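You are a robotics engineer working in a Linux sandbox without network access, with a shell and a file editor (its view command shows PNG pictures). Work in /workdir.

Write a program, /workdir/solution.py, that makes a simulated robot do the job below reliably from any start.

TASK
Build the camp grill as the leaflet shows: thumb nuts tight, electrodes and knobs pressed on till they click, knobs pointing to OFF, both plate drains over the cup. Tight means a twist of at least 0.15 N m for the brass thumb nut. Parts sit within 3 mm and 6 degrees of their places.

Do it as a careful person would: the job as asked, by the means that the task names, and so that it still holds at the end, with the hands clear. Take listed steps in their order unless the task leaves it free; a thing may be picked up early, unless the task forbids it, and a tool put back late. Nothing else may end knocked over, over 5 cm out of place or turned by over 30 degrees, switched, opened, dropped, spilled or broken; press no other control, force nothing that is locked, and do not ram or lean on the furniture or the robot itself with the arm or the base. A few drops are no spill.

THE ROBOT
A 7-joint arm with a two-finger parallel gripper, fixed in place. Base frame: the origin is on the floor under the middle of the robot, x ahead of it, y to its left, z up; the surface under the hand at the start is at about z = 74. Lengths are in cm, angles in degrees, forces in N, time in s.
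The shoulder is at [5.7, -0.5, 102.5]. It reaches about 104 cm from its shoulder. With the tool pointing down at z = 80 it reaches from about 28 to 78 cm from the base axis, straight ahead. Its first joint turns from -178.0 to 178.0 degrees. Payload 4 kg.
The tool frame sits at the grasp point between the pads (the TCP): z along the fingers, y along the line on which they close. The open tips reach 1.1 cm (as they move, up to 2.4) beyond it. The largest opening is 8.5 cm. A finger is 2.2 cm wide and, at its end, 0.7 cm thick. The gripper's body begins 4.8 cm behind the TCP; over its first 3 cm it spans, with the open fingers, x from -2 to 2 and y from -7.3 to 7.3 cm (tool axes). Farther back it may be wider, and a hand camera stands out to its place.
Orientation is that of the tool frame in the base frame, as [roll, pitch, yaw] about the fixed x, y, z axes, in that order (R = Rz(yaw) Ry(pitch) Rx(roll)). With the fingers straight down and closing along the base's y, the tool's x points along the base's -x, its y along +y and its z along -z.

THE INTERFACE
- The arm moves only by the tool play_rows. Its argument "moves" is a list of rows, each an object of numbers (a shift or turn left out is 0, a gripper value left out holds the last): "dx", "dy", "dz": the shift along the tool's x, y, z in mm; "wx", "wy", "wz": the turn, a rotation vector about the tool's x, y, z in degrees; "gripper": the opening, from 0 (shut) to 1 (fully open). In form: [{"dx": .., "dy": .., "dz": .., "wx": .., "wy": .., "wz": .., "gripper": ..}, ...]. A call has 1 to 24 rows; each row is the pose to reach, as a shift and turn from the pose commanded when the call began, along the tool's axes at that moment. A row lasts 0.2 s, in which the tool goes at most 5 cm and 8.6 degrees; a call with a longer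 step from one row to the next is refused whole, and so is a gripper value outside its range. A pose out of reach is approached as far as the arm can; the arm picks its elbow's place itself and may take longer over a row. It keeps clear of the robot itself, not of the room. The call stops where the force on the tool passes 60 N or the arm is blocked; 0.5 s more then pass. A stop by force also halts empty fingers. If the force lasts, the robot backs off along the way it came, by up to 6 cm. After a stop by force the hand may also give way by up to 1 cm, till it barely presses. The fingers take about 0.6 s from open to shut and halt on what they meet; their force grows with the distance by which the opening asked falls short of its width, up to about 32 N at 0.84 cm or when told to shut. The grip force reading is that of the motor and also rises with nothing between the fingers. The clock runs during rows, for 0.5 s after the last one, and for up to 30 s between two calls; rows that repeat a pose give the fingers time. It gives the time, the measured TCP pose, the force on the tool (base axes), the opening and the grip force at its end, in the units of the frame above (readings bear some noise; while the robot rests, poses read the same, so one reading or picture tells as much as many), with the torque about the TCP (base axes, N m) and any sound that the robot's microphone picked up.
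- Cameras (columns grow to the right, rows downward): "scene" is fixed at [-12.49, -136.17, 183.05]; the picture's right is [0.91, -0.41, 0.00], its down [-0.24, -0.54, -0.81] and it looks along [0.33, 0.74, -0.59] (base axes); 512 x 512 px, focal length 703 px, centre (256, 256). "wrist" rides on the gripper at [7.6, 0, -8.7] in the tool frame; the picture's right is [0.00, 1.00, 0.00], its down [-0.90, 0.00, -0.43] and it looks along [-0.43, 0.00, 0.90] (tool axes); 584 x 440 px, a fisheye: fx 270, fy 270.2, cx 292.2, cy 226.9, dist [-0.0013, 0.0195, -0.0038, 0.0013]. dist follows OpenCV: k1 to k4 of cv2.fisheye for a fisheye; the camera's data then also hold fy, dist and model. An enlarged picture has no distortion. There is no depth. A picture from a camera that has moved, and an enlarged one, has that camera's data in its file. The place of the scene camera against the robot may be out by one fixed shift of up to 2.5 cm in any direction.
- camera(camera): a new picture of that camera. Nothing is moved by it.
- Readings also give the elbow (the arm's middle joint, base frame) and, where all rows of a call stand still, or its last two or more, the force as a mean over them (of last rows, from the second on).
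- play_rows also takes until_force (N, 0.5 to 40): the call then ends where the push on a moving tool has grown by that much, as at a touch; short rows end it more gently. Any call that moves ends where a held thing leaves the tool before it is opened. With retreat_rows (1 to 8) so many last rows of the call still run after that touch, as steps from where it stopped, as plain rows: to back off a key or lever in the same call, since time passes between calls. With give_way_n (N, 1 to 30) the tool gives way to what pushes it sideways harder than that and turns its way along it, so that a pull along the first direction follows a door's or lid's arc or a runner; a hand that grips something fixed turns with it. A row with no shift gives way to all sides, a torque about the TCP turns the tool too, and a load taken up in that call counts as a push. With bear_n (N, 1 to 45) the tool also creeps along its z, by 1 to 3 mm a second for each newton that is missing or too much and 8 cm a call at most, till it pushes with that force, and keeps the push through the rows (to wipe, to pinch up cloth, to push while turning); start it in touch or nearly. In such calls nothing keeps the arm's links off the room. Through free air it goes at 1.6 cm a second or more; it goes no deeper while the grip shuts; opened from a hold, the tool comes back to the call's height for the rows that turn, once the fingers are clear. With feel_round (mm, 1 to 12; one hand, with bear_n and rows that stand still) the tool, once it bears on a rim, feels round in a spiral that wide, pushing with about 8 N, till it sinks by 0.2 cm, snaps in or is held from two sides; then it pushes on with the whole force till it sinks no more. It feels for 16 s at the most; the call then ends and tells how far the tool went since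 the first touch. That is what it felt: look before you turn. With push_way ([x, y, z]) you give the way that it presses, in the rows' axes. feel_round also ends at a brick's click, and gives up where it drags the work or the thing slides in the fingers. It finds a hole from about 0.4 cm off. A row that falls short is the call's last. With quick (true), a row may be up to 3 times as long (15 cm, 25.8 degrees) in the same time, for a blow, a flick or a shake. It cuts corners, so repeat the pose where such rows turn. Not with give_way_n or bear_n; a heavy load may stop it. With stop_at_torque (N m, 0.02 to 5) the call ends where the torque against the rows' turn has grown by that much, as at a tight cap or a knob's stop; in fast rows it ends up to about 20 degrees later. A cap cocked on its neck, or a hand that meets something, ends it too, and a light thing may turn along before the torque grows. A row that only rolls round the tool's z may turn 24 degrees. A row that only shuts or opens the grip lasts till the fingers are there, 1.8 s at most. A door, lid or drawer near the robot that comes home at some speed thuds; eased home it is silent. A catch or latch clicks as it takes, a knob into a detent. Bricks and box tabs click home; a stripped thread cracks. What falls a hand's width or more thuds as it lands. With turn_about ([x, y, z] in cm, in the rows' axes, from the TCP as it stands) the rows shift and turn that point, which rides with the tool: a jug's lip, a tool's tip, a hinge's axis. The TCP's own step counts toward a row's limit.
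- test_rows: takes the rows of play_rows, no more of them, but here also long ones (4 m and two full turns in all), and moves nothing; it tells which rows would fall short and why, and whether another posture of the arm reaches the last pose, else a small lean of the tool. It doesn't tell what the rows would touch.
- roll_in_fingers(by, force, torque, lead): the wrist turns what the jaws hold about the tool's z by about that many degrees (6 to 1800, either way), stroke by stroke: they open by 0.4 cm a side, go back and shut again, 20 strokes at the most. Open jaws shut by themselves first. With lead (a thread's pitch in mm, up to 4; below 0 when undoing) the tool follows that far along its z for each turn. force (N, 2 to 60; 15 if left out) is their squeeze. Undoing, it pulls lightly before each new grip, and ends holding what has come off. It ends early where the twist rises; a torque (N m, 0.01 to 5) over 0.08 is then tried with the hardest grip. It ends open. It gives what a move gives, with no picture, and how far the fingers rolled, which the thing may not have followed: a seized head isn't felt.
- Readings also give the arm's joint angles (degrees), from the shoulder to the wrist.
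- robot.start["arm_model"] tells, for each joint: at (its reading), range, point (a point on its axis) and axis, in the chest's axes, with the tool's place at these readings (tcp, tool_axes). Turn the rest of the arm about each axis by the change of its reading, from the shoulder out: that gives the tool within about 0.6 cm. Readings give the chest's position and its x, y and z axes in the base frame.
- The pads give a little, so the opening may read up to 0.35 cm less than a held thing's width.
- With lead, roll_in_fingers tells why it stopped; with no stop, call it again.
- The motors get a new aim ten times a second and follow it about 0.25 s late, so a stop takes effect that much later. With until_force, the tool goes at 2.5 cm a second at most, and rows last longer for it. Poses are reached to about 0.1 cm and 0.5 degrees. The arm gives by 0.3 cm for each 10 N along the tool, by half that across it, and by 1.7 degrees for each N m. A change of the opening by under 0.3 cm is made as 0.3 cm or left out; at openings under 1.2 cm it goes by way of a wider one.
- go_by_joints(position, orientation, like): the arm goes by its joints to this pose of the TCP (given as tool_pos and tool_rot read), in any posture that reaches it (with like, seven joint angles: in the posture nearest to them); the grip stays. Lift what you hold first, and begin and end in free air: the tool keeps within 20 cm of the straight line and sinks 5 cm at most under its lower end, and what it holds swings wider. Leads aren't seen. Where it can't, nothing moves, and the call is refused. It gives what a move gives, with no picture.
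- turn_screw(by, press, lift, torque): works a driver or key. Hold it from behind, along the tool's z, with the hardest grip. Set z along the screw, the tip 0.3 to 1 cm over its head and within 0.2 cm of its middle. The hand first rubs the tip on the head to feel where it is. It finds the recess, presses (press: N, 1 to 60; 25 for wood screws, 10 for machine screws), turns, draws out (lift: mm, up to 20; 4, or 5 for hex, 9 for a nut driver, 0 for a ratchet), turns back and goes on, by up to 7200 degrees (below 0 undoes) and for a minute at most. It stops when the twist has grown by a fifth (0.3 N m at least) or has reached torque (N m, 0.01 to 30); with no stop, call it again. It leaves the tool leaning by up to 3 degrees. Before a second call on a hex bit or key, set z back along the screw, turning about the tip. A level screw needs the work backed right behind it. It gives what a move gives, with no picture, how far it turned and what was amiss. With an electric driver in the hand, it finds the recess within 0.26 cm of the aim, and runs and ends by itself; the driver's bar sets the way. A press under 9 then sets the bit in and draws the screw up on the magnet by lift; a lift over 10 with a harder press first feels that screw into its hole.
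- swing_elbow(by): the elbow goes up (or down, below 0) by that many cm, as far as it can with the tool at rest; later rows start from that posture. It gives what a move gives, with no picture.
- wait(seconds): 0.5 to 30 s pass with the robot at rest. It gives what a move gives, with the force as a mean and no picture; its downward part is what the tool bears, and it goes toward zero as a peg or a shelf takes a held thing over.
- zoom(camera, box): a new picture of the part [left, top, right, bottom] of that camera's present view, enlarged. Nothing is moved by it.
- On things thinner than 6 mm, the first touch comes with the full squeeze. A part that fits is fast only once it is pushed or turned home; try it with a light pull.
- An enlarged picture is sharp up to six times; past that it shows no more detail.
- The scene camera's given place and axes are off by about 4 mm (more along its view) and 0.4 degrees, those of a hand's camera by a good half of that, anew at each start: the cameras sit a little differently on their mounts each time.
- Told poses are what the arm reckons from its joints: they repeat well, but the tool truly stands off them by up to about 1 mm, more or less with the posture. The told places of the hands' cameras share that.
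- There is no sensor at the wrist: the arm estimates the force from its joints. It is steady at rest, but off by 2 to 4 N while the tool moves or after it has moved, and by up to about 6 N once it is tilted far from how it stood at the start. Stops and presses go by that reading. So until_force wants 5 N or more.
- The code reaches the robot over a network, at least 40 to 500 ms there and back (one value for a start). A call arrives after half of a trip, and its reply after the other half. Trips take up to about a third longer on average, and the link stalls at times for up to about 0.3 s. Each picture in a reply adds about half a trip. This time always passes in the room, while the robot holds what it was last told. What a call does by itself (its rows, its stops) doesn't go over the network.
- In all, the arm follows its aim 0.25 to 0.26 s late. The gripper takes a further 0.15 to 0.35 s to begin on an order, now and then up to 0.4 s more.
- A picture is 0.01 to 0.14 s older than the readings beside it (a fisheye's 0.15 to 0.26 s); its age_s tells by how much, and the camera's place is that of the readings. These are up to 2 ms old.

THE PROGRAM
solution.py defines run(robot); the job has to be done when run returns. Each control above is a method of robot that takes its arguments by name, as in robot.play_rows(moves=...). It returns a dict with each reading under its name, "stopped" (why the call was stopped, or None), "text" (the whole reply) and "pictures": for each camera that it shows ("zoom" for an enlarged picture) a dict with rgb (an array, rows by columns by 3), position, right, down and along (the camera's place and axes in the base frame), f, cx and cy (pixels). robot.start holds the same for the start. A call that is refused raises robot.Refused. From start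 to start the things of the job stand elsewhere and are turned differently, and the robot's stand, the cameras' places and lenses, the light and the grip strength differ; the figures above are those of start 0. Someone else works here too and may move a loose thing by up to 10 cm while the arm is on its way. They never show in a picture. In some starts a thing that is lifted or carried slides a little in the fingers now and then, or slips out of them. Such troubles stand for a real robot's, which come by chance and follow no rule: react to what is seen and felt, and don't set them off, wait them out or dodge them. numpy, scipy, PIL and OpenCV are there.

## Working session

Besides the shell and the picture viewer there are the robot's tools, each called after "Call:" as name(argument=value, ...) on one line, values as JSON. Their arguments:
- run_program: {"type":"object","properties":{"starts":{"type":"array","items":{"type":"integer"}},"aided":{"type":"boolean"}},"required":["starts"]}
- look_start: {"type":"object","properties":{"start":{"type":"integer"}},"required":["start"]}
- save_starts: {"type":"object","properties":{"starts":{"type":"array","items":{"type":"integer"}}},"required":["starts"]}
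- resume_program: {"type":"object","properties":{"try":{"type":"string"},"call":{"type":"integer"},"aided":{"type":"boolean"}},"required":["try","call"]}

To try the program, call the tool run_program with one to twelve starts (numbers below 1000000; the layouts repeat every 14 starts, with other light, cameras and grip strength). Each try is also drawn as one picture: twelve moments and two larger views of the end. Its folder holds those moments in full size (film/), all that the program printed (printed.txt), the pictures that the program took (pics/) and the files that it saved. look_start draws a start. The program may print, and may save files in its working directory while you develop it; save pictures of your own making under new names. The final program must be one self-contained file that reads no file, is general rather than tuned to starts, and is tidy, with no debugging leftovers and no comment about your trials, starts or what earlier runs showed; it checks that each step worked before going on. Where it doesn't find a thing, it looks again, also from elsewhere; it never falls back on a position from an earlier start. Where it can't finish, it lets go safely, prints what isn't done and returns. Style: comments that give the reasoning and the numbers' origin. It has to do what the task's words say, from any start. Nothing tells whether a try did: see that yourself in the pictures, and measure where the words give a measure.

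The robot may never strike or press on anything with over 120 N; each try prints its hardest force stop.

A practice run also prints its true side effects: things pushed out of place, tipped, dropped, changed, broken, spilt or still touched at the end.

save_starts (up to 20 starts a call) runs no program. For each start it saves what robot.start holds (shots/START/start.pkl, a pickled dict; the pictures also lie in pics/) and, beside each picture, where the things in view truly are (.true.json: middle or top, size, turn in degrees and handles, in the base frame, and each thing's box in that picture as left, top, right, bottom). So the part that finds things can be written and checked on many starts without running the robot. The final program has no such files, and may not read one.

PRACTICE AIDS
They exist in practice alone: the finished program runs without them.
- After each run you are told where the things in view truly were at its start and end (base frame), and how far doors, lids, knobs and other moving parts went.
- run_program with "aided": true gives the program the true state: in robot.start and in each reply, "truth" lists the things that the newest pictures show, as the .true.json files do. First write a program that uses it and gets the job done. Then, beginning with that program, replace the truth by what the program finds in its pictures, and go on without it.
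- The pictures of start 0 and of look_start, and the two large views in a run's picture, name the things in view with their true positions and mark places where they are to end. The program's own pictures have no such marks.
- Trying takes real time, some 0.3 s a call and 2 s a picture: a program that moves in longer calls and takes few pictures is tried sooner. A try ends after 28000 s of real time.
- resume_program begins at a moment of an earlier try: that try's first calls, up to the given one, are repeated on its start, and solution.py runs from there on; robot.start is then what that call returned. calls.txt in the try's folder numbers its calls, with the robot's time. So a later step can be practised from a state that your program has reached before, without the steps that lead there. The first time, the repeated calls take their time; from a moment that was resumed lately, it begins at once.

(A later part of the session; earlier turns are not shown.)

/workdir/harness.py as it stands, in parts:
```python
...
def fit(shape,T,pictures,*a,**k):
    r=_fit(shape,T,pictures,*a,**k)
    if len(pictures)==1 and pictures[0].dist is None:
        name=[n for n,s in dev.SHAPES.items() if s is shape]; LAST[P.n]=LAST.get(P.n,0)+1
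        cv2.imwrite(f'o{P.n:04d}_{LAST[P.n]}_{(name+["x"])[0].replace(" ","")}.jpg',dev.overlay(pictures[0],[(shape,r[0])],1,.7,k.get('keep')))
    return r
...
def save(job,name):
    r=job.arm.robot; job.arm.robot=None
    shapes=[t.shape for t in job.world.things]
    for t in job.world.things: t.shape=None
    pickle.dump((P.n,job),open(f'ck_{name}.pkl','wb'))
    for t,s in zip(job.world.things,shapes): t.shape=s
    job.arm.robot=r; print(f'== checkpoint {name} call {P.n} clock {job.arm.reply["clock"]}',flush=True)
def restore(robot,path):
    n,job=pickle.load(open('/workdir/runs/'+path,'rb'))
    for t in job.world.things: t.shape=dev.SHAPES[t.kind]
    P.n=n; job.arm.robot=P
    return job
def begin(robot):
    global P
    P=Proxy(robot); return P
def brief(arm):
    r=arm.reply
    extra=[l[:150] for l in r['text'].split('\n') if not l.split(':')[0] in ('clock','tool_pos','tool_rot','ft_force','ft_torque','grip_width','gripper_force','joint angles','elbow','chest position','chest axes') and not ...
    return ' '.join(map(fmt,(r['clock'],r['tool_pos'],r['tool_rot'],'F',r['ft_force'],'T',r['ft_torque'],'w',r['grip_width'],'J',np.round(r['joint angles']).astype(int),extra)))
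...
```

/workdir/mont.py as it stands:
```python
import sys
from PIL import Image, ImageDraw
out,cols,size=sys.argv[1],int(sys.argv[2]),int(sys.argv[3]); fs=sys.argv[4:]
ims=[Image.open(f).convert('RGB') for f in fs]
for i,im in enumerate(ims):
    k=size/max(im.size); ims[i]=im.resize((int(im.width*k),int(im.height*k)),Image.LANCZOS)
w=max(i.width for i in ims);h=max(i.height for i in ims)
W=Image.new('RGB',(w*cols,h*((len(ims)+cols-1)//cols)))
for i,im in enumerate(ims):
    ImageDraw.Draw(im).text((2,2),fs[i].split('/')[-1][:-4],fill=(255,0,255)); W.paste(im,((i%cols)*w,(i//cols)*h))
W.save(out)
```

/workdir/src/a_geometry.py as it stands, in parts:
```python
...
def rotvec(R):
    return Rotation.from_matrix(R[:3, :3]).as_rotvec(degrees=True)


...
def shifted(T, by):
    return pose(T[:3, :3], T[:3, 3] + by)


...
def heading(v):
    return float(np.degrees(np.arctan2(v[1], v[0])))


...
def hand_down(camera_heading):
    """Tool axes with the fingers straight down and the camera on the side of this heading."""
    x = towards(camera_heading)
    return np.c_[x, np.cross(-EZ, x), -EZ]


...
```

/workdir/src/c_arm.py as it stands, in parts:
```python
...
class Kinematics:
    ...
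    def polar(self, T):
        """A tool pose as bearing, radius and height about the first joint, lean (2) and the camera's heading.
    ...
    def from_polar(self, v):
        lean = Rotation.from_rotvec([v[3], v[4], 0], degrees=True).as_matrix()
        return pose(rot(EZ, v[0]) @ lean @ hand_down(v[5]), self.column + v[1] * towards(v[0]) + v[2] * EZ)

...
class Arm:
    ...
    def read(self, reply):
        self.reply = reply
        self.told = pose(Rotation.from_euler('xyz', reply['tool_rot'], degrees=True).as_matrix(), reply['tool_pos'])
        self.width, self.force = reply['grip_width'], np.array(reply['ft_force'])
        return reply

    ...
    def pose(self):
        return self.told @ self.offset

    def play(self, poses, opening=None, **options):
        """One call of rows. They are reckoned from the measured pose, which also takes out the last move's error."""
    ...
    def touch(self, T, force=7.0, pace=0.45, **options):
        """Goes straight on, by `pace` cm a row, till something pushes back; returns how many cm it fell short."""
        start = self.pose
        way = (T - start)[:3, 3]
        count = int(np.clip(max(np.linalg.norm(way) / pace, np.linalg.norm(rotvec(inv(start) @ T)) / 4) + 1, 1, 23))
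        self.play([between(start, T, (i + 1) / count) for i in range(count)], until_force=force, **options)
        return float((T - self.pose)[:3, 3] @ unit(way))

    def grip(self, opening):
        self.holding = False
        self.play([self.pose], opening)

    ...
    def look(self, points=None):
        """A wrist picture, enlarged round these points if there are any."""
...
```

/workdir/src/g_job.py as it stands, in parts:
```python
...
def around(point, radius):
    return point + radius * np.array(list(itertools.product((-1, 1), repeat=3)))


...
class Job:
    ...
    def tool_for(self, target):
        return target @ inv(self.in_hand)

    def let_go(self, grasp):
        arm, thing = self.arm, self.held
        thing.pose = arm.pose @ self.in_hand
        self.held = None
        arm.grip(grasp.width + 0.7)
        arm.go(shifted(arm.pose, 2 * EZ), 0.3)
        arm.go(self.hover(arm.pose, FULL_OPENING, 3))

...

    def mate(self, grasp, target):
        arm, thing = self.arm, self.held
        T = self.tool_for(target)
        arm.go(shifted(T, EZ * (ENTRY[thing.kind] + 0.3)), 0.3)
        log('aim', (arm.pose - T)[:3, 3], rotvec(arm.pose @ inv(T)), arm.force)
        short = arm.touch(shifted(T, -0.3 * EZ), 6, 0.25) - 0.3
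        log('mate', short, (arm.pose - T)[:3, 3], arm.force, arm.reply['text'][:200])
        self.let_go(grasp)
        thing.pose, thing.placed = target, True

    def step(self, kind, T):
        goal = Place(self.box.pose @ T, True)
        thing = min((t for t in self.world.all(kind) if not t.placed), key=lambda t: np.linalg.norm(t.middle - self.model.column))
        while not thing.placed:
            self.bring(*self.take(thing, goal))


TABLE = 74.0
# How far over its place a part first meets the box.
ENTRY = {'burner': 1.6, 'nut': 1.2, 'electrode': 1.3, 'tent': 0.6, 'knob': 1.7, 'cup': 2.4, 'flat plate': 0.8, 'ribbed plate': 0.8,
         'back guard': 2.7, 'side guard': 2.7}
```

Call:
resume_program(try="013_start2", call=78)

```text
start 2: the program ran to its end; ended at 333 s after 21 calls; force stops 0; side effects: none; picture: runs/014_start2/film.png
truly, at the start (base frame, cm): green fire box middle [48.1, 9.2, 77.7], turned -87.0 degrees; burner tube middle [32.4, 37.8, 75.5], turned 172.0 degrees; heat tent middle [33.8, -17.6, 75.1], turned -120.0 degrees; flat cooking plate middle [53.7, 36.7, 75.3], turned -93.0 degrees; burner tube middle [37.4, 37.1, 75.5], turned 172.0 degrees; heat tent middle [36.6, -30.8, 75.1], turned -179.0 degrees; ribbed cooking plate middle [52.7, -20.1, 75.3], turned -94.0 degrees; side wind guard middle [47.5, 57.6, 78.6], turned 25.0 degrees; side wind guard middle [49.0, 54.5, 78.6], turned 25.0 degrees; back wind guard middle [50.5, 51.3, 78.6], turned 25.0 degrees; drip cup middle [34.0, 62.1, 75.8], turned 105.0 degrees; brass thumb nut middle [74.5, -16.5, 75.0], turned -91.0 degrees; spark electrode middle [77.7, -11.1, 74.6], turned 10.0 degrees; grey gas knob middle [56.5, -35.8, 75.4],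 turned -132.0 degrees; brass thumb nut middle [66.0, -38.3, 75.0], turned -32.0 degrees; spark electrode middle [29.4, -33.1, 74.6], turned 81.0 degrees
truly, at the end (base frame, cm): green fire box middle [48.1, 9.2, 77.7], turned -87.0 degrees; burner tube middle [49.2, 17.0, 78.0], turned -86.0 degrees; flat cooking plate middle [53.7, 36.7, 75.3], turned -93.0 degrees; burner tube middle [50.1, 1.6, 78.0], turned -86.0 degrees; ribbed cooking plate middle [52.7, -20.1, 75.3], turned -94.0 degrees; side wind guard middle [47.5, 57.6, 78.6], turned 25.0 degrees; side wind guard middle [49.0, 54.5, 78.6], turned 25.0 degrees; back wind guard middle [50.5, 51.3, 78.6], turned 25.0 degrees; drip cup middle [34.0, 62.1, 75.8], turned 105.0 degrees; brass thumb nut middle [55.1, 17.4, 79.3], turned -90.0 degrees; grey gas knob middle [56.5, -35.8, 75.4], turned -132.0 degrees; brass thumb nut middle [66.0, -38.3, 75.0], turned -32.0 degrees; grey gas knob middle [43.2, -45.5, 75.4], turned 10.0 degrees; leaflet middle [83.6, 21.5, 87.3], turned -89.0 degrees; burner block middle [35.4, 39.0, 74.7], turned -98.0 degrees; guard block middle [49.1, 54.3, 75.0], turned -65.0 degrees
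9.80 -0.10 176.10) F (0.80 0.70 0.10) T (0.04 0.16 0.02) w 2.07 J (46 50 48 90 -41 59 -171) (mean force: [1.06, 0.73, 0.25])
[84] turn 314.20 (55.23 17.34 81.85) (-180.00 0.20 150.20) F (2.50 -0.60 2.40) T (-0.29 0.15 -0.02) w 2.07 J (56 90 111 90 -90 111 -175) (out of reach, approached as far as the arm can: row 20 (row 20: joint 7 at its end (1 is at the shoulder); short by 0.2 cm and 4.0 degrees))
[85] wait 315.90 (55.23 17.34 81.85) (-180.00 0.30 150.20) F (2.50 -0.40 2.50) T (-0.31 0.12 -0.07) w 2.07 J (56 90 111 90 -90 111 -175) (mean force: [2.5, -0.47, 2.38])
[86] open 317.70 (55.23 17.34 81.85) (179.90 0.30 150.30) F (0.40 2.20 -1.70) T (-0.34 0.12 -0.04) w 3.00 J (56 90 111 90 -90 111 -175) (mean force: [0.48, 2.12, -1.59])
[88] grip 319.50 (55.23 17.34 81.86) (179.90 0.30 150.30) F (0.50 2.20 -1.70) T (-0.34 0.15 -0.06) w 2.07 J (56 90 111 90 -90 111 -175) (mean force: [0.36, 2.24, -1.65])
[89] turn 320.60 (55.24 17.34 81.86) (-179.80 -0.10 150.20) F (2.50 0.60 -1.60) T (-0.38 -0.04 -0.02) w 2.07 J (56 90 111 90 -89 111 -176) (out of reach, approached as far as the arm can: row 2 (row 2: joint 7 at its end (1 is at the shoulder); short by 0.2 cm and 3.0 degrees))
[90] wait 322.40 (55.24 17.34 81.86) (-179.80 -0.10 150.20) F (2.50 0.70 -1.50) T (-0.35 -0.05 -0.05) w 2.07 J (56 90 111 90 -89 111 -176) (mean force: [2.52, 0.67, -1.61])
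[91] open 323.70 (55.14 17.42 81.86) (-179.80 -0.10 150.20) F (1.00 1.60 -1.80) T (-0.26 0.11 -0.06) w 3.00 J (56 90 111 90 -89 111 -176) (mean force: [1.65, 1.17, -1.91])
[93] grip 325.50 (55.13 17.39 81.86) (-179.80 -0.10 150.20) F (0.10 0.80 -2.00) T (-0.23 0.07 -0.08) w 2.07 J (56 90 111 90 -89 111 -176) (mean force: [0.63, 1.22, -1.93])
[94] turn 326.60 (55.13 17.39 81.86) (-179.80 -0.10 150.20) F (0.60 1.10 0.20) T (-0.24 0.11 -0.10) w 2.07 J (56 90 111 90 -89 111 -176) (out of reach, approached as far as the arm can: row 2 (row 2: joint 7 at its end (1 is at the shoulder); short by 0.1 cm and 3.0 degrees))
[95] wait 328.40 (55.13 17.39 81.86) (-179.80 -0.10 150.20) F (0.60 1.30 0.50) T (-0.24 0.13 -0.11) w 2.07 J (56 90 111 90 -89 111 -176) (mean force: [0.69, 1.24, 0.43])
[96] open 329.80 (55.11 17.40 81.81) (-179.80 -0.10 150.20) F (1.10 1.10 -2.00) T (-0.19 0.11 -0.10) w 3.00 J (56 90 111 90 -89 111 -176) (mean force: [0.83, 1.25, -1.18])
[98] grip 331.50 (55.11 17.41 81.82) (-179.80 -0.10 150.20) F (0.90 1.10 -2.00) T (-0.19 0.10 -0.12) w 2.07 J (56 90 111 90 -89 111 -176) (mean force: [0.99, 1.11, -1.9])
```

```bash
cd /workdir && head -7 runs/014_start2/printed.txt | cut -c1-700; python mont.py pics/m1.png 4 440 runs/014_start2/pics/*zoom.png
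```

```text
{'stopped': None, 'clock': 172.4, 'tool_pos': [55.18, 17.44, 82.17], 'tool_rot': [179.7, 0.8, 36.0], 'ft_force': [1.8, 1.6, 2.0], 'ft_torque': [-0.24, 0.21, 0.06], 'grip_width': 2.07, 'gripper_force': 22.9, 'joint angles': [16.1, 43.0, -6.1, 87.3, 6.0, 50.7, 11.6], 'elbow': [33.7, 7.41, 133.29], 'chest position': [-0.0, -0.01, 102.48], 'chest axes': [[1.0, 0.0, 0.0], [0.0, 1.0, 0.0], [0.0, 0.0, 1.0]], '3.50 times; it has an f, cx and cy of its own': ''}
[79] roll 234.90 (55.16 17.36 82.10) (179.90 0.20 176.00) F (1.30 1.70 -0.20) T (-0.12 0.16 0.04) w 3.19 J (47 50 48 90 -41 59 -171) (mean force: [1.25, 1.67, -0.19] fingers rolled: 940.0 strokes: 6)
[80] roll 306.50 (55.15 17.37 82.11) (-179.90 1.10 176.10) F (1.20 1.10 -0.70) T (-0.03 0.15 0.07) w 3.19 J (47 49 48 91 -41 58 -171) (mean force: [1.26, 0.95, -0.65] fingers rolled: 900.0 strokes: 6)
[82] go 308.10 (55.24 17.32 81.70) (-179.90 -0.10 176.10) F (1.10 1.00 0.80) T (-0.12 0.13 0.02) w 3.19 J (46 50 48 90 -41 59 -171) ()
[83] grip 309.40 (55.25 17.33 81.83) (179.80 -0.10 176.10) F (0.80 0.70 0.10) T (0.04 0.16 0.02) w 2.07 J (46 50 48 90 -41 59 -171) (mean force: [1.06, 0.73, 0.25])
[84] turn 314.20 (55.23 17.34 81.85) (-180.00 0.20 150.20) F (2.50 -0.60 2.40) T (-0.29 0.15 -0.02) w 2.07 J (56 90 111 90 -90 111 -175) (out of reach, approached as far as the arm can: row 20 (row 20: joint 7 at its end (1 is at the shoulder); short by 0.2 cm and 4.0 degrees))
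[85] wait 315.90 (55.23 17.34 81.85) (-180.00 0.30 150.20) F (2.50 -0.40 2.50) T (-0.31 0.12 -0.07) w 2.07 J (56 90 111 90 -90 111 -175) (mean force: [2.5, -0.47, 2.38])
```

```bash
cd /workdir && tail -3 runs/013_start2/calls.txt; cat > solution.py <<'E'
import sys; sys.path.insert(0,'/workdir')
import harness as H
from dev import *
log=H.log; brief=H.brief
def run(robot):
    H.begin(robot); job=H.restore(robot,'013_start2/ck_nut.pkl'); arm=job.arm
    T0=arm.pose; arm.read(robot.start); arm.holding=False
    log('start',brief(arm))
    h=heading(arm.pose[:3,0])
    arm.go(pose(hand_down(h+120),T0[:3,3]-0.6*EZ)); log('go',brief(arm))
    arm.grip(0); log('grip',brief(arm))
    for k in range(22):
        arm.read(arm.robot.play_rows(moves=[{'wz':2.},{'wz':4.},{'wz':4.},{'wz':4.}])); r=arm.reply
        log('t',r['tool_rot'][2],r['ft_torque'][2],r['grip_width'],r['stopped'],brief(arm).split('J')[1][40:])
    arm.grip(3); log('open',brief(arm))
    arm.look(around(arm.pose[:3,3]-2*EZ,2))
E
```

```text
83 295.3 s zoom
84 350.7 s roll_in_fingers
85 350.9 s zoom
```

Call:
resume_program(try="013_start2", call=85)

```text
start 2: the program ran to its end; ended at 392 s after 26 calls; force stops 0; side effects: none; picture: runs/015_start2/film.png
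truly, at the start (base frame, cm): green fire box middle [48.1, 9.2, 77.7], turned -87.0 degrees; burner tube middle [32.4, 37.8, 75.5], turned 172.0 degrees; heat tent middle [33.8, -17.6, 75.1], turned -120.0 degrees; flat cooking plate middle [53.7, 36.7, 75.3], turned -93.0 degrees; burner tube middle [37.4, 37.1, 75.5], turned 172.0 degrees; heat tent middle [36.6, -30.8, 75.1], turned -179.0 degrees; ribbed cooking plate middle [52.7, -20.1, 75.3], turned -94.0 degrees; side wind guard middle [47.5, 57.6, 78.6], turned 25.0 degrees; side wind guard middle [49.0, 54.5, 78.6], turned 25.0 degrees; back wind guard middle [50.5, 51.3, 78.6], turned 25.0 degrees; drip cup middle [34.0, 62.1, 75.8], turned 105.0 degrees; brass thumb nut middle [74.5, -16.5, 75.0], turned -91.0 degrees; spark electrode middle [77.7, -11.1, 74.6], turned 10.0 degrees; grey gas knob middle [56.5, -35.8, 75.4], turned -132.0 degrees; brass thumb nut middle [66.0, -38.3, 75.0], turned -32.0 degrees; spark electrode middle [29.4, -33.1, 74.6], turned 81.0 degrees
truly, at the end (base frame, cm): green fire box middle [48.1, 9.2, 77.7], turned -87.0 degrees; burner tube middle [49.2, 17.0, 78.0], turned -86.0 degrees; heat tent middle [33.8, -17.6, 75.1], turned -120.0 degrees; flat cooking plate middle [53.7, 36.7, 75.3], turned -93.0 degrees; burner tube middle [50.1, 1.6, 78.0], turned -86.0 degrees; heat tent middle [36.6, -30.8, 75.1], turned -179.0 degrees; ribbed cooking plate middle [52.7, -20.1, 75.3], turned -94.0 degrees; side wind guard middle [47.5, 57.6, 78.6], turned 25.0 degrees; side wind guard middle [49.0, 54.5, 78.6], turned 25.0 degrees; back wind guard middle [50.5, 51.3, 78.6], turned 25.0 degrees; drip cup middle [34.0, 62.1, 75.8], turned 105.0 degrees; brass thumb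 nut middle [55.1, 17.4, 79.2], turned -58.0 degrees; grey gas knob middle [56.5, -35.8, 75.4], turned -132.0 degrees; brass thumb nut middle [66.0, -38.3, 75.0], turned -32.0 degrees; spark electrode middle [29.4, -33.1, 74.6], turned 81.0 degrees; grey gas knob middle [43.2, -45.5, 75.4], turned 10.0 degrees
[78] start 349.80 (55.18 17.39 82.00) (179.00 -1.50 -107.30) F (2.10 2.50 0.50) T (-0.26 0.32 0.06) w 3.19 J (37 46 29 87 -24 55 -108) (3.81 times; it has an f, cx and cy of its own)
[79] go 354.50 (55.18 17.42 81.73) (-180.00 0.10 12.90) F (0.80 2.00 -0.40) T (-0.34 0.09 0.03) w 3.19 J (17 43 -3 88 3 49 -9) ()
[80] grip 355.90 (55.19 17.39 81.74) (-180.00 0.10 12.90) F (1.10 1.40 -0.60) T (-0.32 0.05 0.06) w 2.07 J (17 43 -3 88 3 49 -9) (mean force: [0.73, 1.56, -0.34])
[81] t 9.30 0.20 2.07 None 03, 1.62, -0.09])
[82] t 5.70 0.35 2.13 None 03, 1.51, 0.95])
[83] t 1.50 0.30 2.16 None 7, -0.14, 1.35])
[84] t -2.70 0.28 2.21 None 37, 0.34, 1.18])
[85] t -6.60 0.22 2.27 None 78, -0.32, 0.96])
[86] t -10.60 0.25 2.32 None 81, -1.23, 1.95])
[87] t -14.70 0.27 2.35 None 95, -0.76, -0.42])
[88] t -18.80 0.27 2.35 None 52, -0.01, 0.72])
[89] t -22.50 0.23 2.41 None 76, -0.37, 0.37])
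[90] t -26.90 0.18 2.41 None 83, 0.57, 0.3])
[91] t -30.90 0.10 2.41 None 96, -0.17, 0.24])
[92] t -35.10 0.16 2.35 None .61, -0.46, 0.42])
[93] t -38.80 0.18 2.32 None 0.03, -0.12, 0.53])
[94] t -43.10 0.04 2.27 None 0.58, -0.7, 0.19])
[95] t -47.10 0.05 2.24 None -0.26, -0.63, 0.91])
[96] t -51.30 0.08 2.16 None -0.82, -0.8, 0.2])
[97] t -55.10 0.18 2.07 None -0.36, -0.89, -0.57])
[98] t -58.40 0.44 2.13 None -0.81, -2.03, -1.27])
[99] t -62.60 0.24 2.16 None 0.28, -2.06, -0.5])
[100] t -66.60 0.30 2.24 None -1.24, -1.95, -0.21])
[101] t -70.70 0.33 2.27 None -0.39, -0.15, -1.21])
[102] t -74.70 0.25 2.32 None -1.61, 1.39, -1.15])
[103] open 391.60 (55.23 17.45 81.70) (179.90 0.00 -75.20) F (1.00 2.50 -1.50) T (-0.38 0.14 0.08) w 3.05 J (32 44 20 89 -18 51 -80) (mean force: [0.1, 1.85, -1.52])
```

```bash
cd /workdir
python - <<'E'
s=open('/workdir/src/g_job.py').read()
old=s[s.index("    def mate(self, grasp, target):"):s.index("    def step(self, kind, T):")]
new='''    def mate(self, grasp, target):
        arm, thing = self.arm, self.held
        T = self.tool_for(target)
        arm.go(shifted(T, EZ * (ENTRY[thing.kind] + 0.3)), 0.3)
        log('aim', (arm.pose - T)[:3, 3], rotvec(arm.pose @ inv(T)), arm.force)
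        short = arm.touch(shifted(T, -DEEPER.get(thing.kind, 0.3) * EZ), 6, 0.25)
        log('mate', (arm.pose - T)[:3, 3], brief(arm))
        if thing.kind == 'nut':
            self.screw_on(target)
        if thing.kind in ('electrode', 'knob'):
            arm.look(around(target[:3, 3], 2.5))
            for force in (6, 10, 14, 20):
                arm.touch(shifted(T, -1.5 * EZ), force, 0.1)
                log('press', (arm.pose - T)[:3, 3], brief(arm))
                if 'click' in arm.reply['text']:
                    break
            arm.look(around(target[:3, 3], 2.5))
        self.let_go(grasp)
        thing.pose, thing.placed = target, True
        self.check(thing)

    def check(self, thing):
        picture = self.look(thing.corners if thing.shape.radius > 4 else around(thing.middle, thing.shape.radius + 1.5), thing)
        T, shown, left = fit(thing.shape, thing.pose, [picture], np.diag([0.2, 0.2, 0.3, 3, 3, 3]))
        log('check', thing.kind, (inv(thing.pose) @ T)[:3, 3], rotvec(inv(thing.pose) @ T), shown, left)

    def screw_on(self, target):
        arm = self.arm
        arm.holding = False
        at = self.model.polar(shifted(pose(arm.pose[:3, :3], target[:3, 3]), (arm.pose - target)[2, 3] * EZ))
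        at[3:5] = 0

        def stroke(to, pace, sink):
            start = at.copy()
            at[5], at[2] = to, at[2] - sink * (start[5] - to) / 360
            return [self.model.from_polar(v) for v in np.linspace(start, at, int(abs(to - start[5]) / pace) + 2)]

        for _ in range(14):
            reply = arm.play(stroke(-120, 20, 0.08), 0, stop_at_torque=0.2)
            log('stroke', brief(arm))
            at[5] = self.model.polar(arm.pose)[5]
            if reply['stopped']:
                arm.grip(3.2)
                log('open', brief(arm))
                break
            arm.play(stroke(120, 20, 0), 3.2)

'''
s=s.replace(old,new)
s+="DEEPER = {'knob': 1.0, 'cup': 1.2, 'back guard': 1.0, 'side guard': 1.0}\n"
open('/workdir/src/g_job.py','w').write(s)
E
cat > solution.py <<'E'
import sys; sys.path.insert(0,'/workdir')
import harness as H
from dev import *
log=H.log; brief=H.brief
def run(robot):
    H.begin(robot); job=H.restore(robot,'012_start2/ck_1.pkl'); job.arm.read(robot.start)
    for i in range(2,16):
        job.step(*STEPS[i]); H.save(job,i)
E
```

```text
(no output)
```

Call:
resume_program(try="012_start2", call=63)

```text
start 2: the program crashed; ended at 608 s after 211 calls; force stops 0; side effects: none; picture: runs/016_start2/film.png
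truly, at the start (base frame, cm): green fire box middle [48.1, 9.2, 77.7], turned -87.0 degrees; burner tube middle [32.4, 37.8, 75.5], turned 172.0 degrees; heat tent middle [33.8, -17.6, 75.1], turned -120.0 degrees; flat cooking plate middle [53.7, 36.7, 75.3], turned -93.0 degrees; burner tube middle [37.4, 37.1, 75.5], turned 172.0 degrees; heat tent middle [36.6, -30.8, 75.1], turned -179.0 degrees; ribbed cooking plate middle [52.7, -20.1, 75.3], turned -94.0 degrees; side wind guard middle [47.5, 57.6, 78.6], turned 25.0 degrees; side wind guard middle [49.0, 54.5, 78.6], turned 25.0 degrees; back wind guard middle [50.5, 51.3, 78.6], turned 25.0 degrees; drip cup middle [34.0, 62.1, 75.8], turned 105.0 degrees; brass thumb nut middle [74.5, -16.5, 75.0], turned -91.0 degrees; spark electrode middle [77.7, -11.1, 74.6], turned 10.0 degrees; grey gas knob middle [56.5, -35.8, 75.4], turned -132.0 degrees; brass thumb nut middle [66.0, -38.3, 75.0], turned -32.0 degrees; spark electrode middle [29.4, -33.1, 74.6], turned 81.0 degrees
truly, at the end (base frame, cm): green fire box middle [48.1, 9.2, 77.7], turned -87.0 degrees; burner tube middle [49.2, 17.0, 78.0], turned -86.0 degrees; heat tent middle [47.4, 16.9, 79.5], turned -87.0 degrees; flat cooking plate middle [53.7, 36.7, 75.3], turned -93.0 degrees; burner tube middle [50.1, 1.6, 78.0], turned -86.0 degrees; heat tent middle [48.4, 1.6, 79.5], turned -86.0 degrees; ribbed cooking plate middle [52.7, -20.1, 75.3], turned -94.0 degrees; side wind guard middle [47.5, 57.6, 78.6], turned 25.0 degrees; side wind guard middle [49.0, 54.5, 78.6], turned 25.0 degrees; back wind guard middle [50.5, 51.3, 78.6], turned 25.0 degrees; drip cup middle [34.1, 62.2, 75.8], turned 105.0 degrees; brass thumb nut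 middle [55.1, 17.4, 79.4], turned -101.0 degrees; grey gas knob middle [39.0, -0.5, 81.2], turned -87.0 degrees; brass thumb nut middle [56.0, 2.0, 79.2], turned 24.0 degrees; spark electrode middle [47.8, 12.2, 78.0], turned 103.0 degrees; grey gas knob middle [37.8, 17.8, 81.2], turned -87.0 degrees
ged by as much as was asked; the commanded pose now lies on the row's line, as far along as the tool got)
[259] press (0.04 0.02 0.46) 579.50 (39.18 -0.51 84.27) (179.80 1.00 3.60) F (0.90 2.10 -0.70) T (-0.32 0.14 0.03) w 1.23 J (-11 24 -13 123 9 35 -5) (stopped in row 6: the force on the tool changed by as much as was asked; the commanded pose now lies on the row's line, as far along as the tool got)
[260] press (0.04 0.02 0.45) 581.80 (39.18 -0.51 84.26) (179.80 1.00 3.60) F (1.40 2.00 -0.40) T (-0.28 0.16 0.07) w 1.23 J (-11 24 -13 123 9 35 -5) (stopped in row 8: the force on the tool changed by as much as was asked; the commanded pose now lies on the row's line, as far along as the tool got)
[261] press (0.02 0.01 0.19) 585.10 (39.16 -0.52 84.00) (179.80 1.10 3.60) F (3.30 2.40 -0.90) T (-0.35 0.20 0.02) w 1.23 J (-11 24 -13 123 10 35 -5) (heard: snap stopped in row 12: the force on the tool changed by as much as was asked; the commanded pose now lies on the row's line, as far along as the tool got)
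[266] check knob (-0.04 -0.01 0.34) (-0.58 0.10 0.27) 0.71 (0.10 0.03 0.15 0.09 0.14 0.14)
== checkpoint 9 call 266 clock 590.6
[266] take cup 0 (65.57 68.05 78.30 0.00 0.00 -46.52) -> (14.43 34.86 81.30 0.00 0.00 -10.90)
[268] inspect cup (0.11 3.82) 0.60
[271] short -0.06 (-0.02 0.00 -0.06) (1.50 1.80 -0.60)
[272] width 5.60 22.70 (1.00 1.40 -1.00)
Traceback (most recent call last):
  File "solution.py", line 8, in run
    job.step(*STEPS[i]); H.save(job,i)
    ~~~~~~~~^^^^^^^^^^^
  File "/workdir/src/g_job.py", line 255, in step
    self.bring(*self.take(thing, goal))
    ~~~~~~~~~~^^^^^^^^^^^^^^^^^^^^^^^^^
  File "/workdir/src/g_job.py", line 192, in bring
    self.travel(self.hover(self.tool_for(target), grasp.width, 4))
    ~~~~~~~~~~~^^^^^^^^^^^^^^^^^^^^^^^^^^^^^^^^^^^^^^^^^^^^^^^^^^^
  File "/workdir/src/g_job.py", line 54, in travel
    self.arm.follow(path, 1.0 if self.held is None else 0.7, opening)
    ~~~~~~~~~~~~~~~^^^^^^^^^^^^^^^^^^^^^^^^^^^^^^^^^^^^^^^^^^^^^^^^^^
  File "/workdir/src/c_arm.py", line 112, in follow
    reply = self.play(poses + poses[-1:] * int(end == rows[-1]), opening)
  File "/workdir/src/c_arm.py", line 98, in play
    raise Dropped('it slipped out of the fingers')
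dev.Dropped: it slipped out of the fingers
```

```bash
cd /workdir && sed -i 's/stopped in row \([0-9]*\): the force on the tool changed.*got/FSTOP\1/; s/(mean force.*//' runs/016_start2/printed.txt; cut -c1-210 runs/016_start2/printed.txt | head -150
```

```text
[63] take nut 0 (-13.51 70.60 77.18 0.00 0.00 -24.36) -> (19.41 52.24 81.38 0.00 0.00 14.13)
[65] inspect nut (0.06 5.91) 0.39
[68] short 0.03 (0.08 0.01 0.03) (2.70 1.80 1.20)
[69] width 2.07 22.30 (2.70 1.70 1.70)
[72] in hand (-0.20 0.04 0.15) (0.21 0.76 0.85) 0.41 (0.13 0.11 0.30 0.44 0.12 0.10)
[74] sight (-0.08 -0.03 0.01) -0.04 0.67 (0.04 0.06 0.39 0.35)
[75] aim (0.00 -0.01 1.51) (0.03 0.31 0.05) (1.60 1.50 -0.30)
[76] mate (-0.06 -0.03 0.50) 171.70 (55.25 17.47 82.26) (-180.00 1.00 34.30) F (1.50 1.40 1.50) T (-0.19 0.24 0.04) w 2.07 J (16 43 -6 87 6 51 10) (FSTOP7)
[77] stroke 175.10 (55.10 17.24 82.28) (-179.80 -0.10 -100.80) F (-3.10 -3.30 1.20) T (-0.21 0.11 0.14) w 2.07 J (52 55 62 90 -52 67 -80) ()
[79] stroke 184.50 (55.15 17.39 82.11) (179.80 0.20 -101.00) F (-2.50 1.20 -1.60) T (-0.08 0.07 0.12) w 2.07 J (54 58 66 90 -56 70 -78) ()
[81] stroke 192.90 (55.16 17.38 82.06) (-179.90 0.20 -100.90) F (-1.00 -1.40 0.30) T (0.00 -0.06 0.08) w 2.07 J (53 56 63 90 -54 68 -79) ()
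[83] stroke 201.30 (55.17 17.40 82.02) (179.90 0.30 -101.30) F (-1.20 -2.10 0.50) T (-0.22 0.17 0.13) w 2.07 J (53 56 63 90 -54 68 -79) ()
[85] stroke 209.70 (55.17 17.45 81.94) (-179.80 0.60 -100.80) F (0.70 4.50 -0.90) T (-0.20 0.21 0.09) w 2.07 J (51 54 60 90 -51 65 -80) ()
[87] stroke 218.10 (55.19 17.55 82.10) (-179.90 0.70 -100.70) F (-1.30 3.30 0.80) T (-0.02 0.38 0.07) w 2.07 J (51 54 60 90 -51 65 -80) ()
[89] stroke 226.20 (55.00 17.46 81.89) (-179.80 0.00 -41.70) F (-0.50 0.30 0.40) T (-0.21 0.26 0.02) w 2.07 J (31 43 20 90 -18 50 -47) (stopped in row 12: the torque grew by the amount asked; the commanded pose
[90] open 227.60 (55.01 17.45 81.90) (-179.80 0.00 -41.20) F (0.60 0.90 0.10) T (-0.08 0.18 0.06) w 3.19 J (31 43 20 90 -18 50 -46) 
[94] check nut (0.03 0.07 -0.06) (-1.44 -0.52 -11.32) 0.51 (0.19 0.16 0.30 0.36 0.36 0.28)
== checkpoint 2 call 94 clock 232.4
[94] take nut 0 (-32.51 71.39 77.18 0.00 0.00 4.13) -> (2.27 50.26 81.38 0.00 0.00 -28.73)
[96] inspect nut (0.04 3.11) 0.44
[99] short 0.06 (-0.00 0.01 0.06) (1.20 2.00 0.00)
[100] width 2.13 22.80 (1.00 2.20 0.20)
[103] in hand (0.04 -0.07 0.22) (-0.03 -1.51 1.66) 0.41 (0.15 0.11 0.35 0.48 0.13 0.10)
[105] sight (-0.04 -0.04 0.01) 0.02 0.59 (0.04 0.06 0.40 0.38)
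[106] aim (0.01 -0.03 1.49) (-0.10 0.06 0.09) (1.40 1.50 -2.50)
[107] mate (0.06 -0.02 0.75) 256.50 (56.12 1.95 82.58) (179.90 -1.50 -24.70) F (1.40 1.00 -0.90) T (-0.16 0.27 0.14) w 2.07 J (12 40 15 94 -12 46 -17) (FSTOP5)
[108] stroke 259.30 (56.02 1.84 82.58) (179.70 0.10 -118.00) F (-1.50 -2.50 -0.60) T (-0.22 0.37 0.02) w 2.07 J (34 51 58 94 -48 63 -81) ()
[110] stroke 267.80 (56.18 2.12 82.47) (-180.00 0.30 -118.10) F (-4.60 2.10 -0.40) T (-0.16 0.08 0.12) w 2.07 J (38 55 65 94 -54 68 -77) ()
[112] stroke 276.40 (56.17 2.16 82.48) (-179.90 0.30 -118.10) F (-2.90 3.30 0.40) T (-0.17 0.28 0.09) w 2.07 J (38 55 65 94 -54 67 -77) ()
[114] stroke 284.80 (56.12 2.05 82.45) (-180.00 0.30 -118.20) F (-4.00 1.30 -1.30) T (-0.08 0.29 0.07) w 2.07 J (38 55 65 94 -54 67 -77) ()
[116] stroke 293.00 (56.19 2.14 82.39) (179.90 0.00 -118.20) F (-2.50 1.50 0.10) T (-0.14 0.29 0.07) w 2.07 J (37 54 63 94 -52 66 -78) ()
[118] stroke 301.90 (56.15 2.10 82.29) (179.90 0.10 -117.80) F (-3.50 1.90 -0.10) T (-0.15 0.20 0.06) w 2.07 J (39 57 68 94 -56 69 -75) ()
[120] stroke 310.60 (56.16 2.10 82.25) (180.00 0.30 -118.00) F (-5.40 3.20 -0.90) T (-0.20 0.17 -0.02) w 2.07 J (37 55 64 94 -54 67 -77) ()
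[122] stroke 319.10 (56.19 2.18 82.20) (179.80 0.10 -118.20) F (-2.60 4.10 0.10) T (-0.27 0.13 0.01) w 2.07 J (37 55 64 94 -54 67 -78) ()
[124] stroke 327.50 (56.14 2.09 82.14) (179.90 0.00 -118.10) F (-3.90 1.60 0.10) T (-0.07 0.13 0.07) w 2.07 J (36 54 61 94 -51 65 -79) ()
[126] stroke 334.70 (55.95 1.94 82.06) (-179.90 0.10 23.00) F (1.10 2.30 -0.90) T (-0.45 0.30 -0.01) w 2.07 J (2 40 0 93 0 47 21) (stopped in row 8: the torque grew by the amount asked; the commanded pose is no
[127] open 336.90 (56.02 1.84 82.07) (-179.90 0.10 23.30) F (1.60 3.20 -0.90) T (-0.53 0.22 0.00) w 3.19 J (2 40 -1 93 0 47 21) 
[131] check nut (0.00 -0.06 -0.07) (0.23 -1.90 -8.33) 0.58 (0.20 0.11 0.28 0.35 0.35 0.25)
== checkpoint 3 call 131 clock 341.7
[131] take electrode 2 (-56.51 41.89 76.34 35.19 35.52 135.27) -> (18.61 44.16 79.51 -38.62 10.40 74.93)
[133] inspect electrode (0.04 1.33) 0.59
[136] short -0.05 (0.07 -0.02 -0.05) (1.40 1.70 1.80)
[137] width 1.29 22.60 (1.40 1.70 1.90)
[141] in hand (0.26 0.07 0.05) (0.15 -1.08 -0.20) 0.48 (0.16 0.20 0.30 0.49 0.26 0.86)
[143] sight (-0.07 -0.04 0.00) -0.02 0.57 (0.06 0.14 0.21 0.74)
[144] aim (0.06 0.01 1.57) (-0.19 0.16 -0.30) (1.30 1.70 1.40)
[145] mate (0.07 0.03 0.22) 369.10 (47.74 13.98 80.14) (179.50 38.80 93.30) F (0.10 2.20 3.30) T (-0.11 0.03 -0.03) w 1.29 J (34 52 -10 90 40 71 28) (FSTOP8)
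[147] press (0.06 0.03 0.22) 371.20 (47.73 13.98 80.14) (179.50 38.80 93.30) F (0.10 2.20 3.30) T (-0.13 0.07 -0.02) w 1.29 J (34 52 -10 90 40 71 28) (FSTOP5)
[148] press (0.04 0.02 0.21) 373.30 (47.71 13.97 80.13) (179.50 38.80 93.30) F (0.20 2.50 2.80) T (-0.24 0.12 -0.03) w 1.29 J (34 52 -10 90 40 71 27) (FSTOP7)
[149] press (0.03 0.10 0.08) 375.80 (47.70 14.05 80.00) (179.70 39.30 93.20) F (-1.30 4.10 0.00) T (-0.15 0.03 0.00) w 1.29 J (34 52 -10 90 40 72 27) (heard: snap FSTOP9)
[150] press (0.03 0.09 0.07) 379.10 (47.70 14.04 79.99) (179.40 38.90 92.90) F (-0.40 2.70 1.50) T (-0.16 0.07 -0.05) w 1.29 J (34 52 -10 90 40 71 27) (FSTOP12)
[155] check electrode (-0.00 0.03 -0.01) (-1.01 -0.08 0.10) 0.51 (0.07 0.68 0.25 0.65 0.18 0.98)
== checkpoint 4 call 155 clock 384.6
[155] take electrode 1 (-9.21 71.38 76.56 11.96 -32.89 -160.01) -> (6.25 44.19 79.13 40.69 37.00 132.28)
[159] inspect electrode (0.08 1.10) 0.55
[162] short -0.06 (-0.02 0.05 -0.06) (0.90 1.50 1.20)
[163] width 1.29 22.80 (0.80 1.60 1.20)
[169] in hand (-0.27 -0.05 -0.25) (-0.27 -0.82 -0.36) 0.40 (0.18 0.22 0.45 0.75 0.11 0.71)
[171] sight (-0.06 -0.04 -0.02) 0.01 0.62 (0.08 0.06 0.36 0.44)
[172] aim (0.07 -0.00 1.62) (0.23 0.17 0.02) (1.70 3.40 1.90)
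[173] mate (-0.02 -0.01 0.09) 431.20 (49.75 4.86 79.36) (-179.80 -55.20 138.20) F (0.40 -0.30 5.60) T (-0.64 -0.30 0.20) w 1.29 J (-30 81 -53 58 14 98 128) (FSTOP8)
[175] press (-0.03 -0.03 0.10) 432.90 (49.74 4.84 79.37) (-179.60 -55.30 137.90) F (0.70 0.30 5.20) T (-0.52 -0.27 0.27) w 1.29 J (-30 81 -53 58 14 98 128) (FSTOP3)
[176] press (-0.05 -0.05 0.10) 434.40 (49.72 4.82 79.37) (-179.80 -55.50 137.90) F (1.30 0.80 3.70) T (-0.33 -0.07 0.28) w 1.29 J (-30 81 -53 58 14 98 128) (FSTOP4)
[177] press (-0.03 -0.02 0.08) 436.30 (49.74 4.85 79.35) (-178.90 -55.00 137.40) F (1.10 3.20 0.90) T (-0.27 0.31 0.65) w 1.29 J (-30 81 -52 58 14 98 127) (FSTOP6)
[178] press (-0.06 -0.05 0.09) 438.10 (49.71 4.82 79.36) (-179.50 -55.30 137.90) F (-0.20 1.50 5.30) T (-0.63 -0.30 0.14) w 1.29 J (-30 81 -52 58 14 98 128) (FSTOP5)
[183] check electrode (-0.02 -0.03 0.15) (0.04 -0.00 -0.35) 0.49 (0.20 0.18 0.63 0.26 0.28 0.96)
== checkpoint 5 call 183 clock 443.8
[183] take tent 8 (-32.17 34.61 76.10 0.00 0.00 1.82) -> (21.43 46.49 80.50 0.00 0.00 -17.90)
[186] inspect tent (0.06 0.02) 0.72
[189] short 0.02 (-0.02 -0.01 0.02) (2.50 1.50 1.00)
[190] width 4.84 22.90 (2.80 1.60 0.70)
[193] in hand (0.15 -0.00 -0.02) (-0.09 0.00 -0.07) 0.63 (0.09 0.10 0.20 0.26 0.06 0.12)
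[195] sight (-0.03 -0.03 0.04) 0.05 0.48 (0.10 0.08 0.59 0.73)
[196] aim (0.07 0.02 0.95) (-0.29 0.08 -0.21) (2.30 0.90 0.20)
[197] mate (0.03 -0.03 0.03) 472.10 (49.09 16.94 80.77) (-180.00 0.10 3.40) F (1.80 1.50 0.40) T (-0.30 0.10 0.07) w 4.84 J (12 39 -13 101 13 41 -29) (FSTOP6)
[201] check tent (0.04 -0.04 0.08) (0.51 -0.10 -0.04) 0.72 (0.07 0.02 0.09 0.10 0.07 0.03)
== checkpoint 6 call 201 clock 477.1
[201] take tent 8 (-46.43 44.72 76.10 0.00 0.00 -42.78) -> (2.10 44.26 80.50 0.00 0.00 1.44)
[203] inspect tent (0.05 0.25) 0.74
[206] short 0.00 (0.04 -0.02 0.00) (2.00 2.00 0.60)
[207] width 4.84 23.20 (2.00 2.50 0.10)
[211] in hand (0.11 0.01 -0.10) (-0.37 -0.34 -0.00) 0.63 (0.09 0.10 0.20 0.26 0.06 0.12)
[213] sight (-0.06 -0.01 0.01) 0.02 0.45 (0.10 0.08 0.59 0.74)
[214] aim (-0.03 0.05 0.92) (-0.08 0.04 -0.35) (1.00 1.90 0.10)
[215] mate (0.06 0.01 0.09) 503.50 (50.07 1.64 80.72) (-179.60 -0.30 3.70) F (0.30 3.00 1.10) T (-0.51 0.01 0.07) w 4.84 J (-7 37 -12 106 12 38 -9) (FSTOP5)
[219] check tent (-0.01 -0.00 0.08) (0.45 -0.04 0.17) 0.75 (0.07 0.02 0.09 0.10 0.07 0.03)
== checkpoint 7 call 219 clock 508.4
[219] take knob 0 (-50.66 59.08 78.03 0.00 0.00 150.60) -> (29.15 36.52 83.55 0.00 0.00 -25.62)
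[221] inspect knob (0.09 1.24) 0.67
[224] short 0.03 (-0.01 -0.03 0.03) (-0.50 2.30 0.30)
[225] width 1.29 22.50 (-0.50 2.30 0.50)
[229] in hand (0.20 -0.01 0.08) (-0.05 0.40 -0.67) 0.65 (0.06 0.08 0.17 0.15 0.07 0.31)
[231] sight (-0.02 0.02 -0.01) -0.04 0.67 (0.07 0.16 0.64 0.54)
[232] aim (0.00 -0.01 1.97) (-0.05 0.10 -0.02) (-0.90 1.50 0.00)
[233] mate (-0.03 -0.04 0.39) 535.80 (37.63 17.78 84.24) (180.00 0.40 2.80) F (-0.40 2.20 0.50) T (-0.25 0.02 0.09) w 1.29 J (18 26 -15 118 10 37 -37) (FSTOP9)
[235] press (0.00 -0.02 0.39) 537.80 (37.66 17.80 84.24) (180.00 0.40 2.80) F (-0.40 2.20 0.70) T (-0.26 -0.03 0.10) w 1.29 J (18 26 -15 118 10 37 -37) (FSTOP4)
[236] press (-0.01 -0.01 0.39) 539.60 (37.65 17.81 84.24) (180.00 0.50 2.80) F (-0.30 2.10 0.90) T (-0.32 0.01 0.12) w 1.29 J (18 26 -15 118 10 37 -37) (FSTOP5)
[237] press (-0.02 -0.00 0.23) 542.10 (37.64 17.81 84.08) (-179.60 0.30 2.80) F (-1.00 3.10 -1.30) T (-0.36 0.07 0.10) w 1.29 J (18 26 -15 118 10 36 -37) (heard: snap FSTOP9)
[238] press (0.03 0.00 0.07) 545.50 (37.69 17.82 83.92) (179.90 0.00 2.90) F (-0.90 2.00 -0.80) T (-0.41 -0.04 0.12) w 1.29 J (18 26 -14 119 11 36 -37) (FSTOP13)
[243] check knob (0.01 0.00 0.33) (-0.59 -0.07 -0.40) 0.70 (0.10 0.03 0.15 0.09 0.13 0.14)
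== checkpoint 8 call 243 clock 550.6
[243] take knob 0 (-35.30 62.07 78.03 0.00 0.00 -5.94) -> (-1.00 33.03 83.55 0.00 0.00 4.53)
[245] inspect knob (0.12 0.86) 0.66
[248] short 0.07 (0.01 0.00 0.07) (0.70 3.20 2.90)
[249] width 1.23 23.40 (0.80 3.20 3.30)
[252] in hand (-0.17 0.01 0.04) (0.16 1.05 0.20) 0.64 (0.07 0.17 0.18 0.24 0.08 0.59)
[254] sight (-0.05 -0.02 -0.00) -0.03 0.70 (0.07 0.11 0.60 0.54)
[255] aim (0.03 -0.04 1.96) (-0.07 0.35 0.39) (0.90 1.50 -0.60)
[256] mate (0.04 0.02 0.47) 575.50 (39.18 -0.51 84.28) (179.40 1.10 3.50) F (0.90 2.80 -0.20) T (-0.43 0.16 0.07) w 1.23 J (-10 24 -13 123 10 35 -6) (FSTOP9)
[258] press (0.05 0.03 0.46) 577.60 (39.19 -0.50 84.27) (179.40 1.10 3.50) F (0.90 2.90 -0.30) T (-0.44 0.15 0.06) w 1.23 J (-10 24 -13 123 10 35 -6) (FSTOP5)
[259] press (0.04 0.02 0.46) 579.50 (39.18 -0.51 84.27) (179.80 1.00 3.60) F (0.90 2.10 -0.70) T (-0.32 0.14 0.03) w 1.23 J (-11 24 -13 123 9 35 -5) (FSTOP6)
[260] press (0.04 0.02 0.45) 581.80 (39.18 -0.51 84.26) (179.80 1.00 3.60) F (1.40 2.00 -0.40) T (-0.28 0.16 0.07) w 1.23 J (-11 24 -13 123 9 35 -5) (FSTOP8)
[261] press (0.02 0.01 0.19) 585.10 (39.16 -0.52 84.00) (179.80 1.10 3.60) F (3.30 2.40 -0.90) T (-0.35 0.20 0.02) w 1.23 J (-11 24 -13 123 10 35 -5) (heard: snap FSTOP12)
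[266] check knob (-0.04 -0.01 0.34) (-0.58 0.10 0.27) 0.71 (0.10 0.03 0.15 0.09 0.14 0.14)
== checkpoint 9 call 266 clock 590.6
[266] take cup 0 (65.57 68.05 78.30 0.00 0.00 -46.52) -> (14.43 34.86 81.30 0.00 0.00 -10.90)
[268] inspect cup (0.11 3.82) 0.60
[271] short -0.06 (-0.02 0.00 -0.06) (1.50 1.80 -0.60)
[272] width 5.60 22.70 (1.00 1.40 -1.00)
Traceback (most recent call last):
  File "solution.py", line 8, in run
    job.step(*STEPS[i]); H.save(job,i)
    ~~~~~~~~^^^^^^^^^^^
  File "/workdir/src/g_job.py", line 255, in step
    self.bring(*self.take(thing, goal))
    ~~~~~~~~~~^^^^^^^^^^^^^^^^^^^^^^^^^
  File "/workdir/src/g_job.py", line 192, in bring
    self.travel(self.hover(self.tool_for(target), grasp.width, 4))
    ~~~~~~~~~~~^^^^^^^^^^^^^^^^^^^^^^^^^^^^^^^^^^^^^^^^^^^^^^^^^^^
  File "/workdir/src/g_job.py", line 54, in travel
    self.arm.follow(path, 1.0 if self.held is None else 0.7, opening)
    ~~~~~~~~~~~~~~~^^^^^^^^^^^^^^^^^^^^^^^^^^^^^^^^^^^^^^^^^^^^^^^^^^
  File "/workdir/src/c_arm.py", line 112, in follow
    reply = self.play(poses + poses[-1:] * int(end == rows[-1]), opening)
  File "/workdir/src/c_arm.py", line 98, in play
    raise Dropped('it slipped out of the fingers')
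dev.Dropped: it slipped out of the fingers
```

```bash
cd /workdir && ls runs/016_start2/*.jpg | tr '\n' ' '; python mont.py pics/m1.png 4 440 runs/016_start2/o0{094,131,133,141,143,155,169,171,183,193,201,229,243,266,268}*.jpg $(ls runs/016_start2/film/* | tail -1); tail -4 runs/016_start2/calls.txt
```

```text
runs/016_start2/o0065_1_nut.jpg runs/016_start2/o0072_1_nut.jpg runs/016_start2/o0074_1_box.jpg runs/016_start2/o0094_1_nut.jpg runs/016_start2/o0096_1_nut.jpg runs/016_start2/o0103_1_nut.jpg runs/016_start2/o0105_1_box.jpg runs/016_start2/o0131_1_nut.jpg runs/016_start2/o0133_1_electrode.jpg runs/016_start2/o0141_1_electrode.jpg runs/016_start2/o0143_1_box.jpg runs/016_start2/o0155_1_electrode.jpg runs/016_start2/o0159_1_electrode.jpg runs/016_start2/o0169_1_electrode.jpg runs/016_start2/o0171_1_box.jpg runs/016_start2/o0183_1_electrode.jpg runs/016_start2/o0186_1_tent.jpg runs/016_start2/o0193_1_tent.jpg runs/016_start2/o0195_1_box.jpg runs/016_start2/o0201_1_tent.jpg runs/016_start2/o0203_1_tent.jpg runs/016_start2/o0211_1_tent.jpg runs/016_start2/o0213_1_box.jpg runs/016_start2/o0219_1_tent.jpg runs/016_start2/o0221_1_knob.jpg runs/016_start2/o0229_1_knob.jpg runs/016_start2/o0231_1_box.jpg runs/016_start2/o0243_1_knob.jpg runs/016_start2/o0245_1_knob.jpg runs/016_start2/o0252_1_knob.jpg runs/016_start2/o0254_1_box.jpg runs/016_start2/o0266_1_knob.jpg runs/016_start2/o0268_1_cup.jpg 271 601.4 s play_rows
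272 603.4 s play_rows
273 605.3 s play_rows
274 607.6 s play_rows
```

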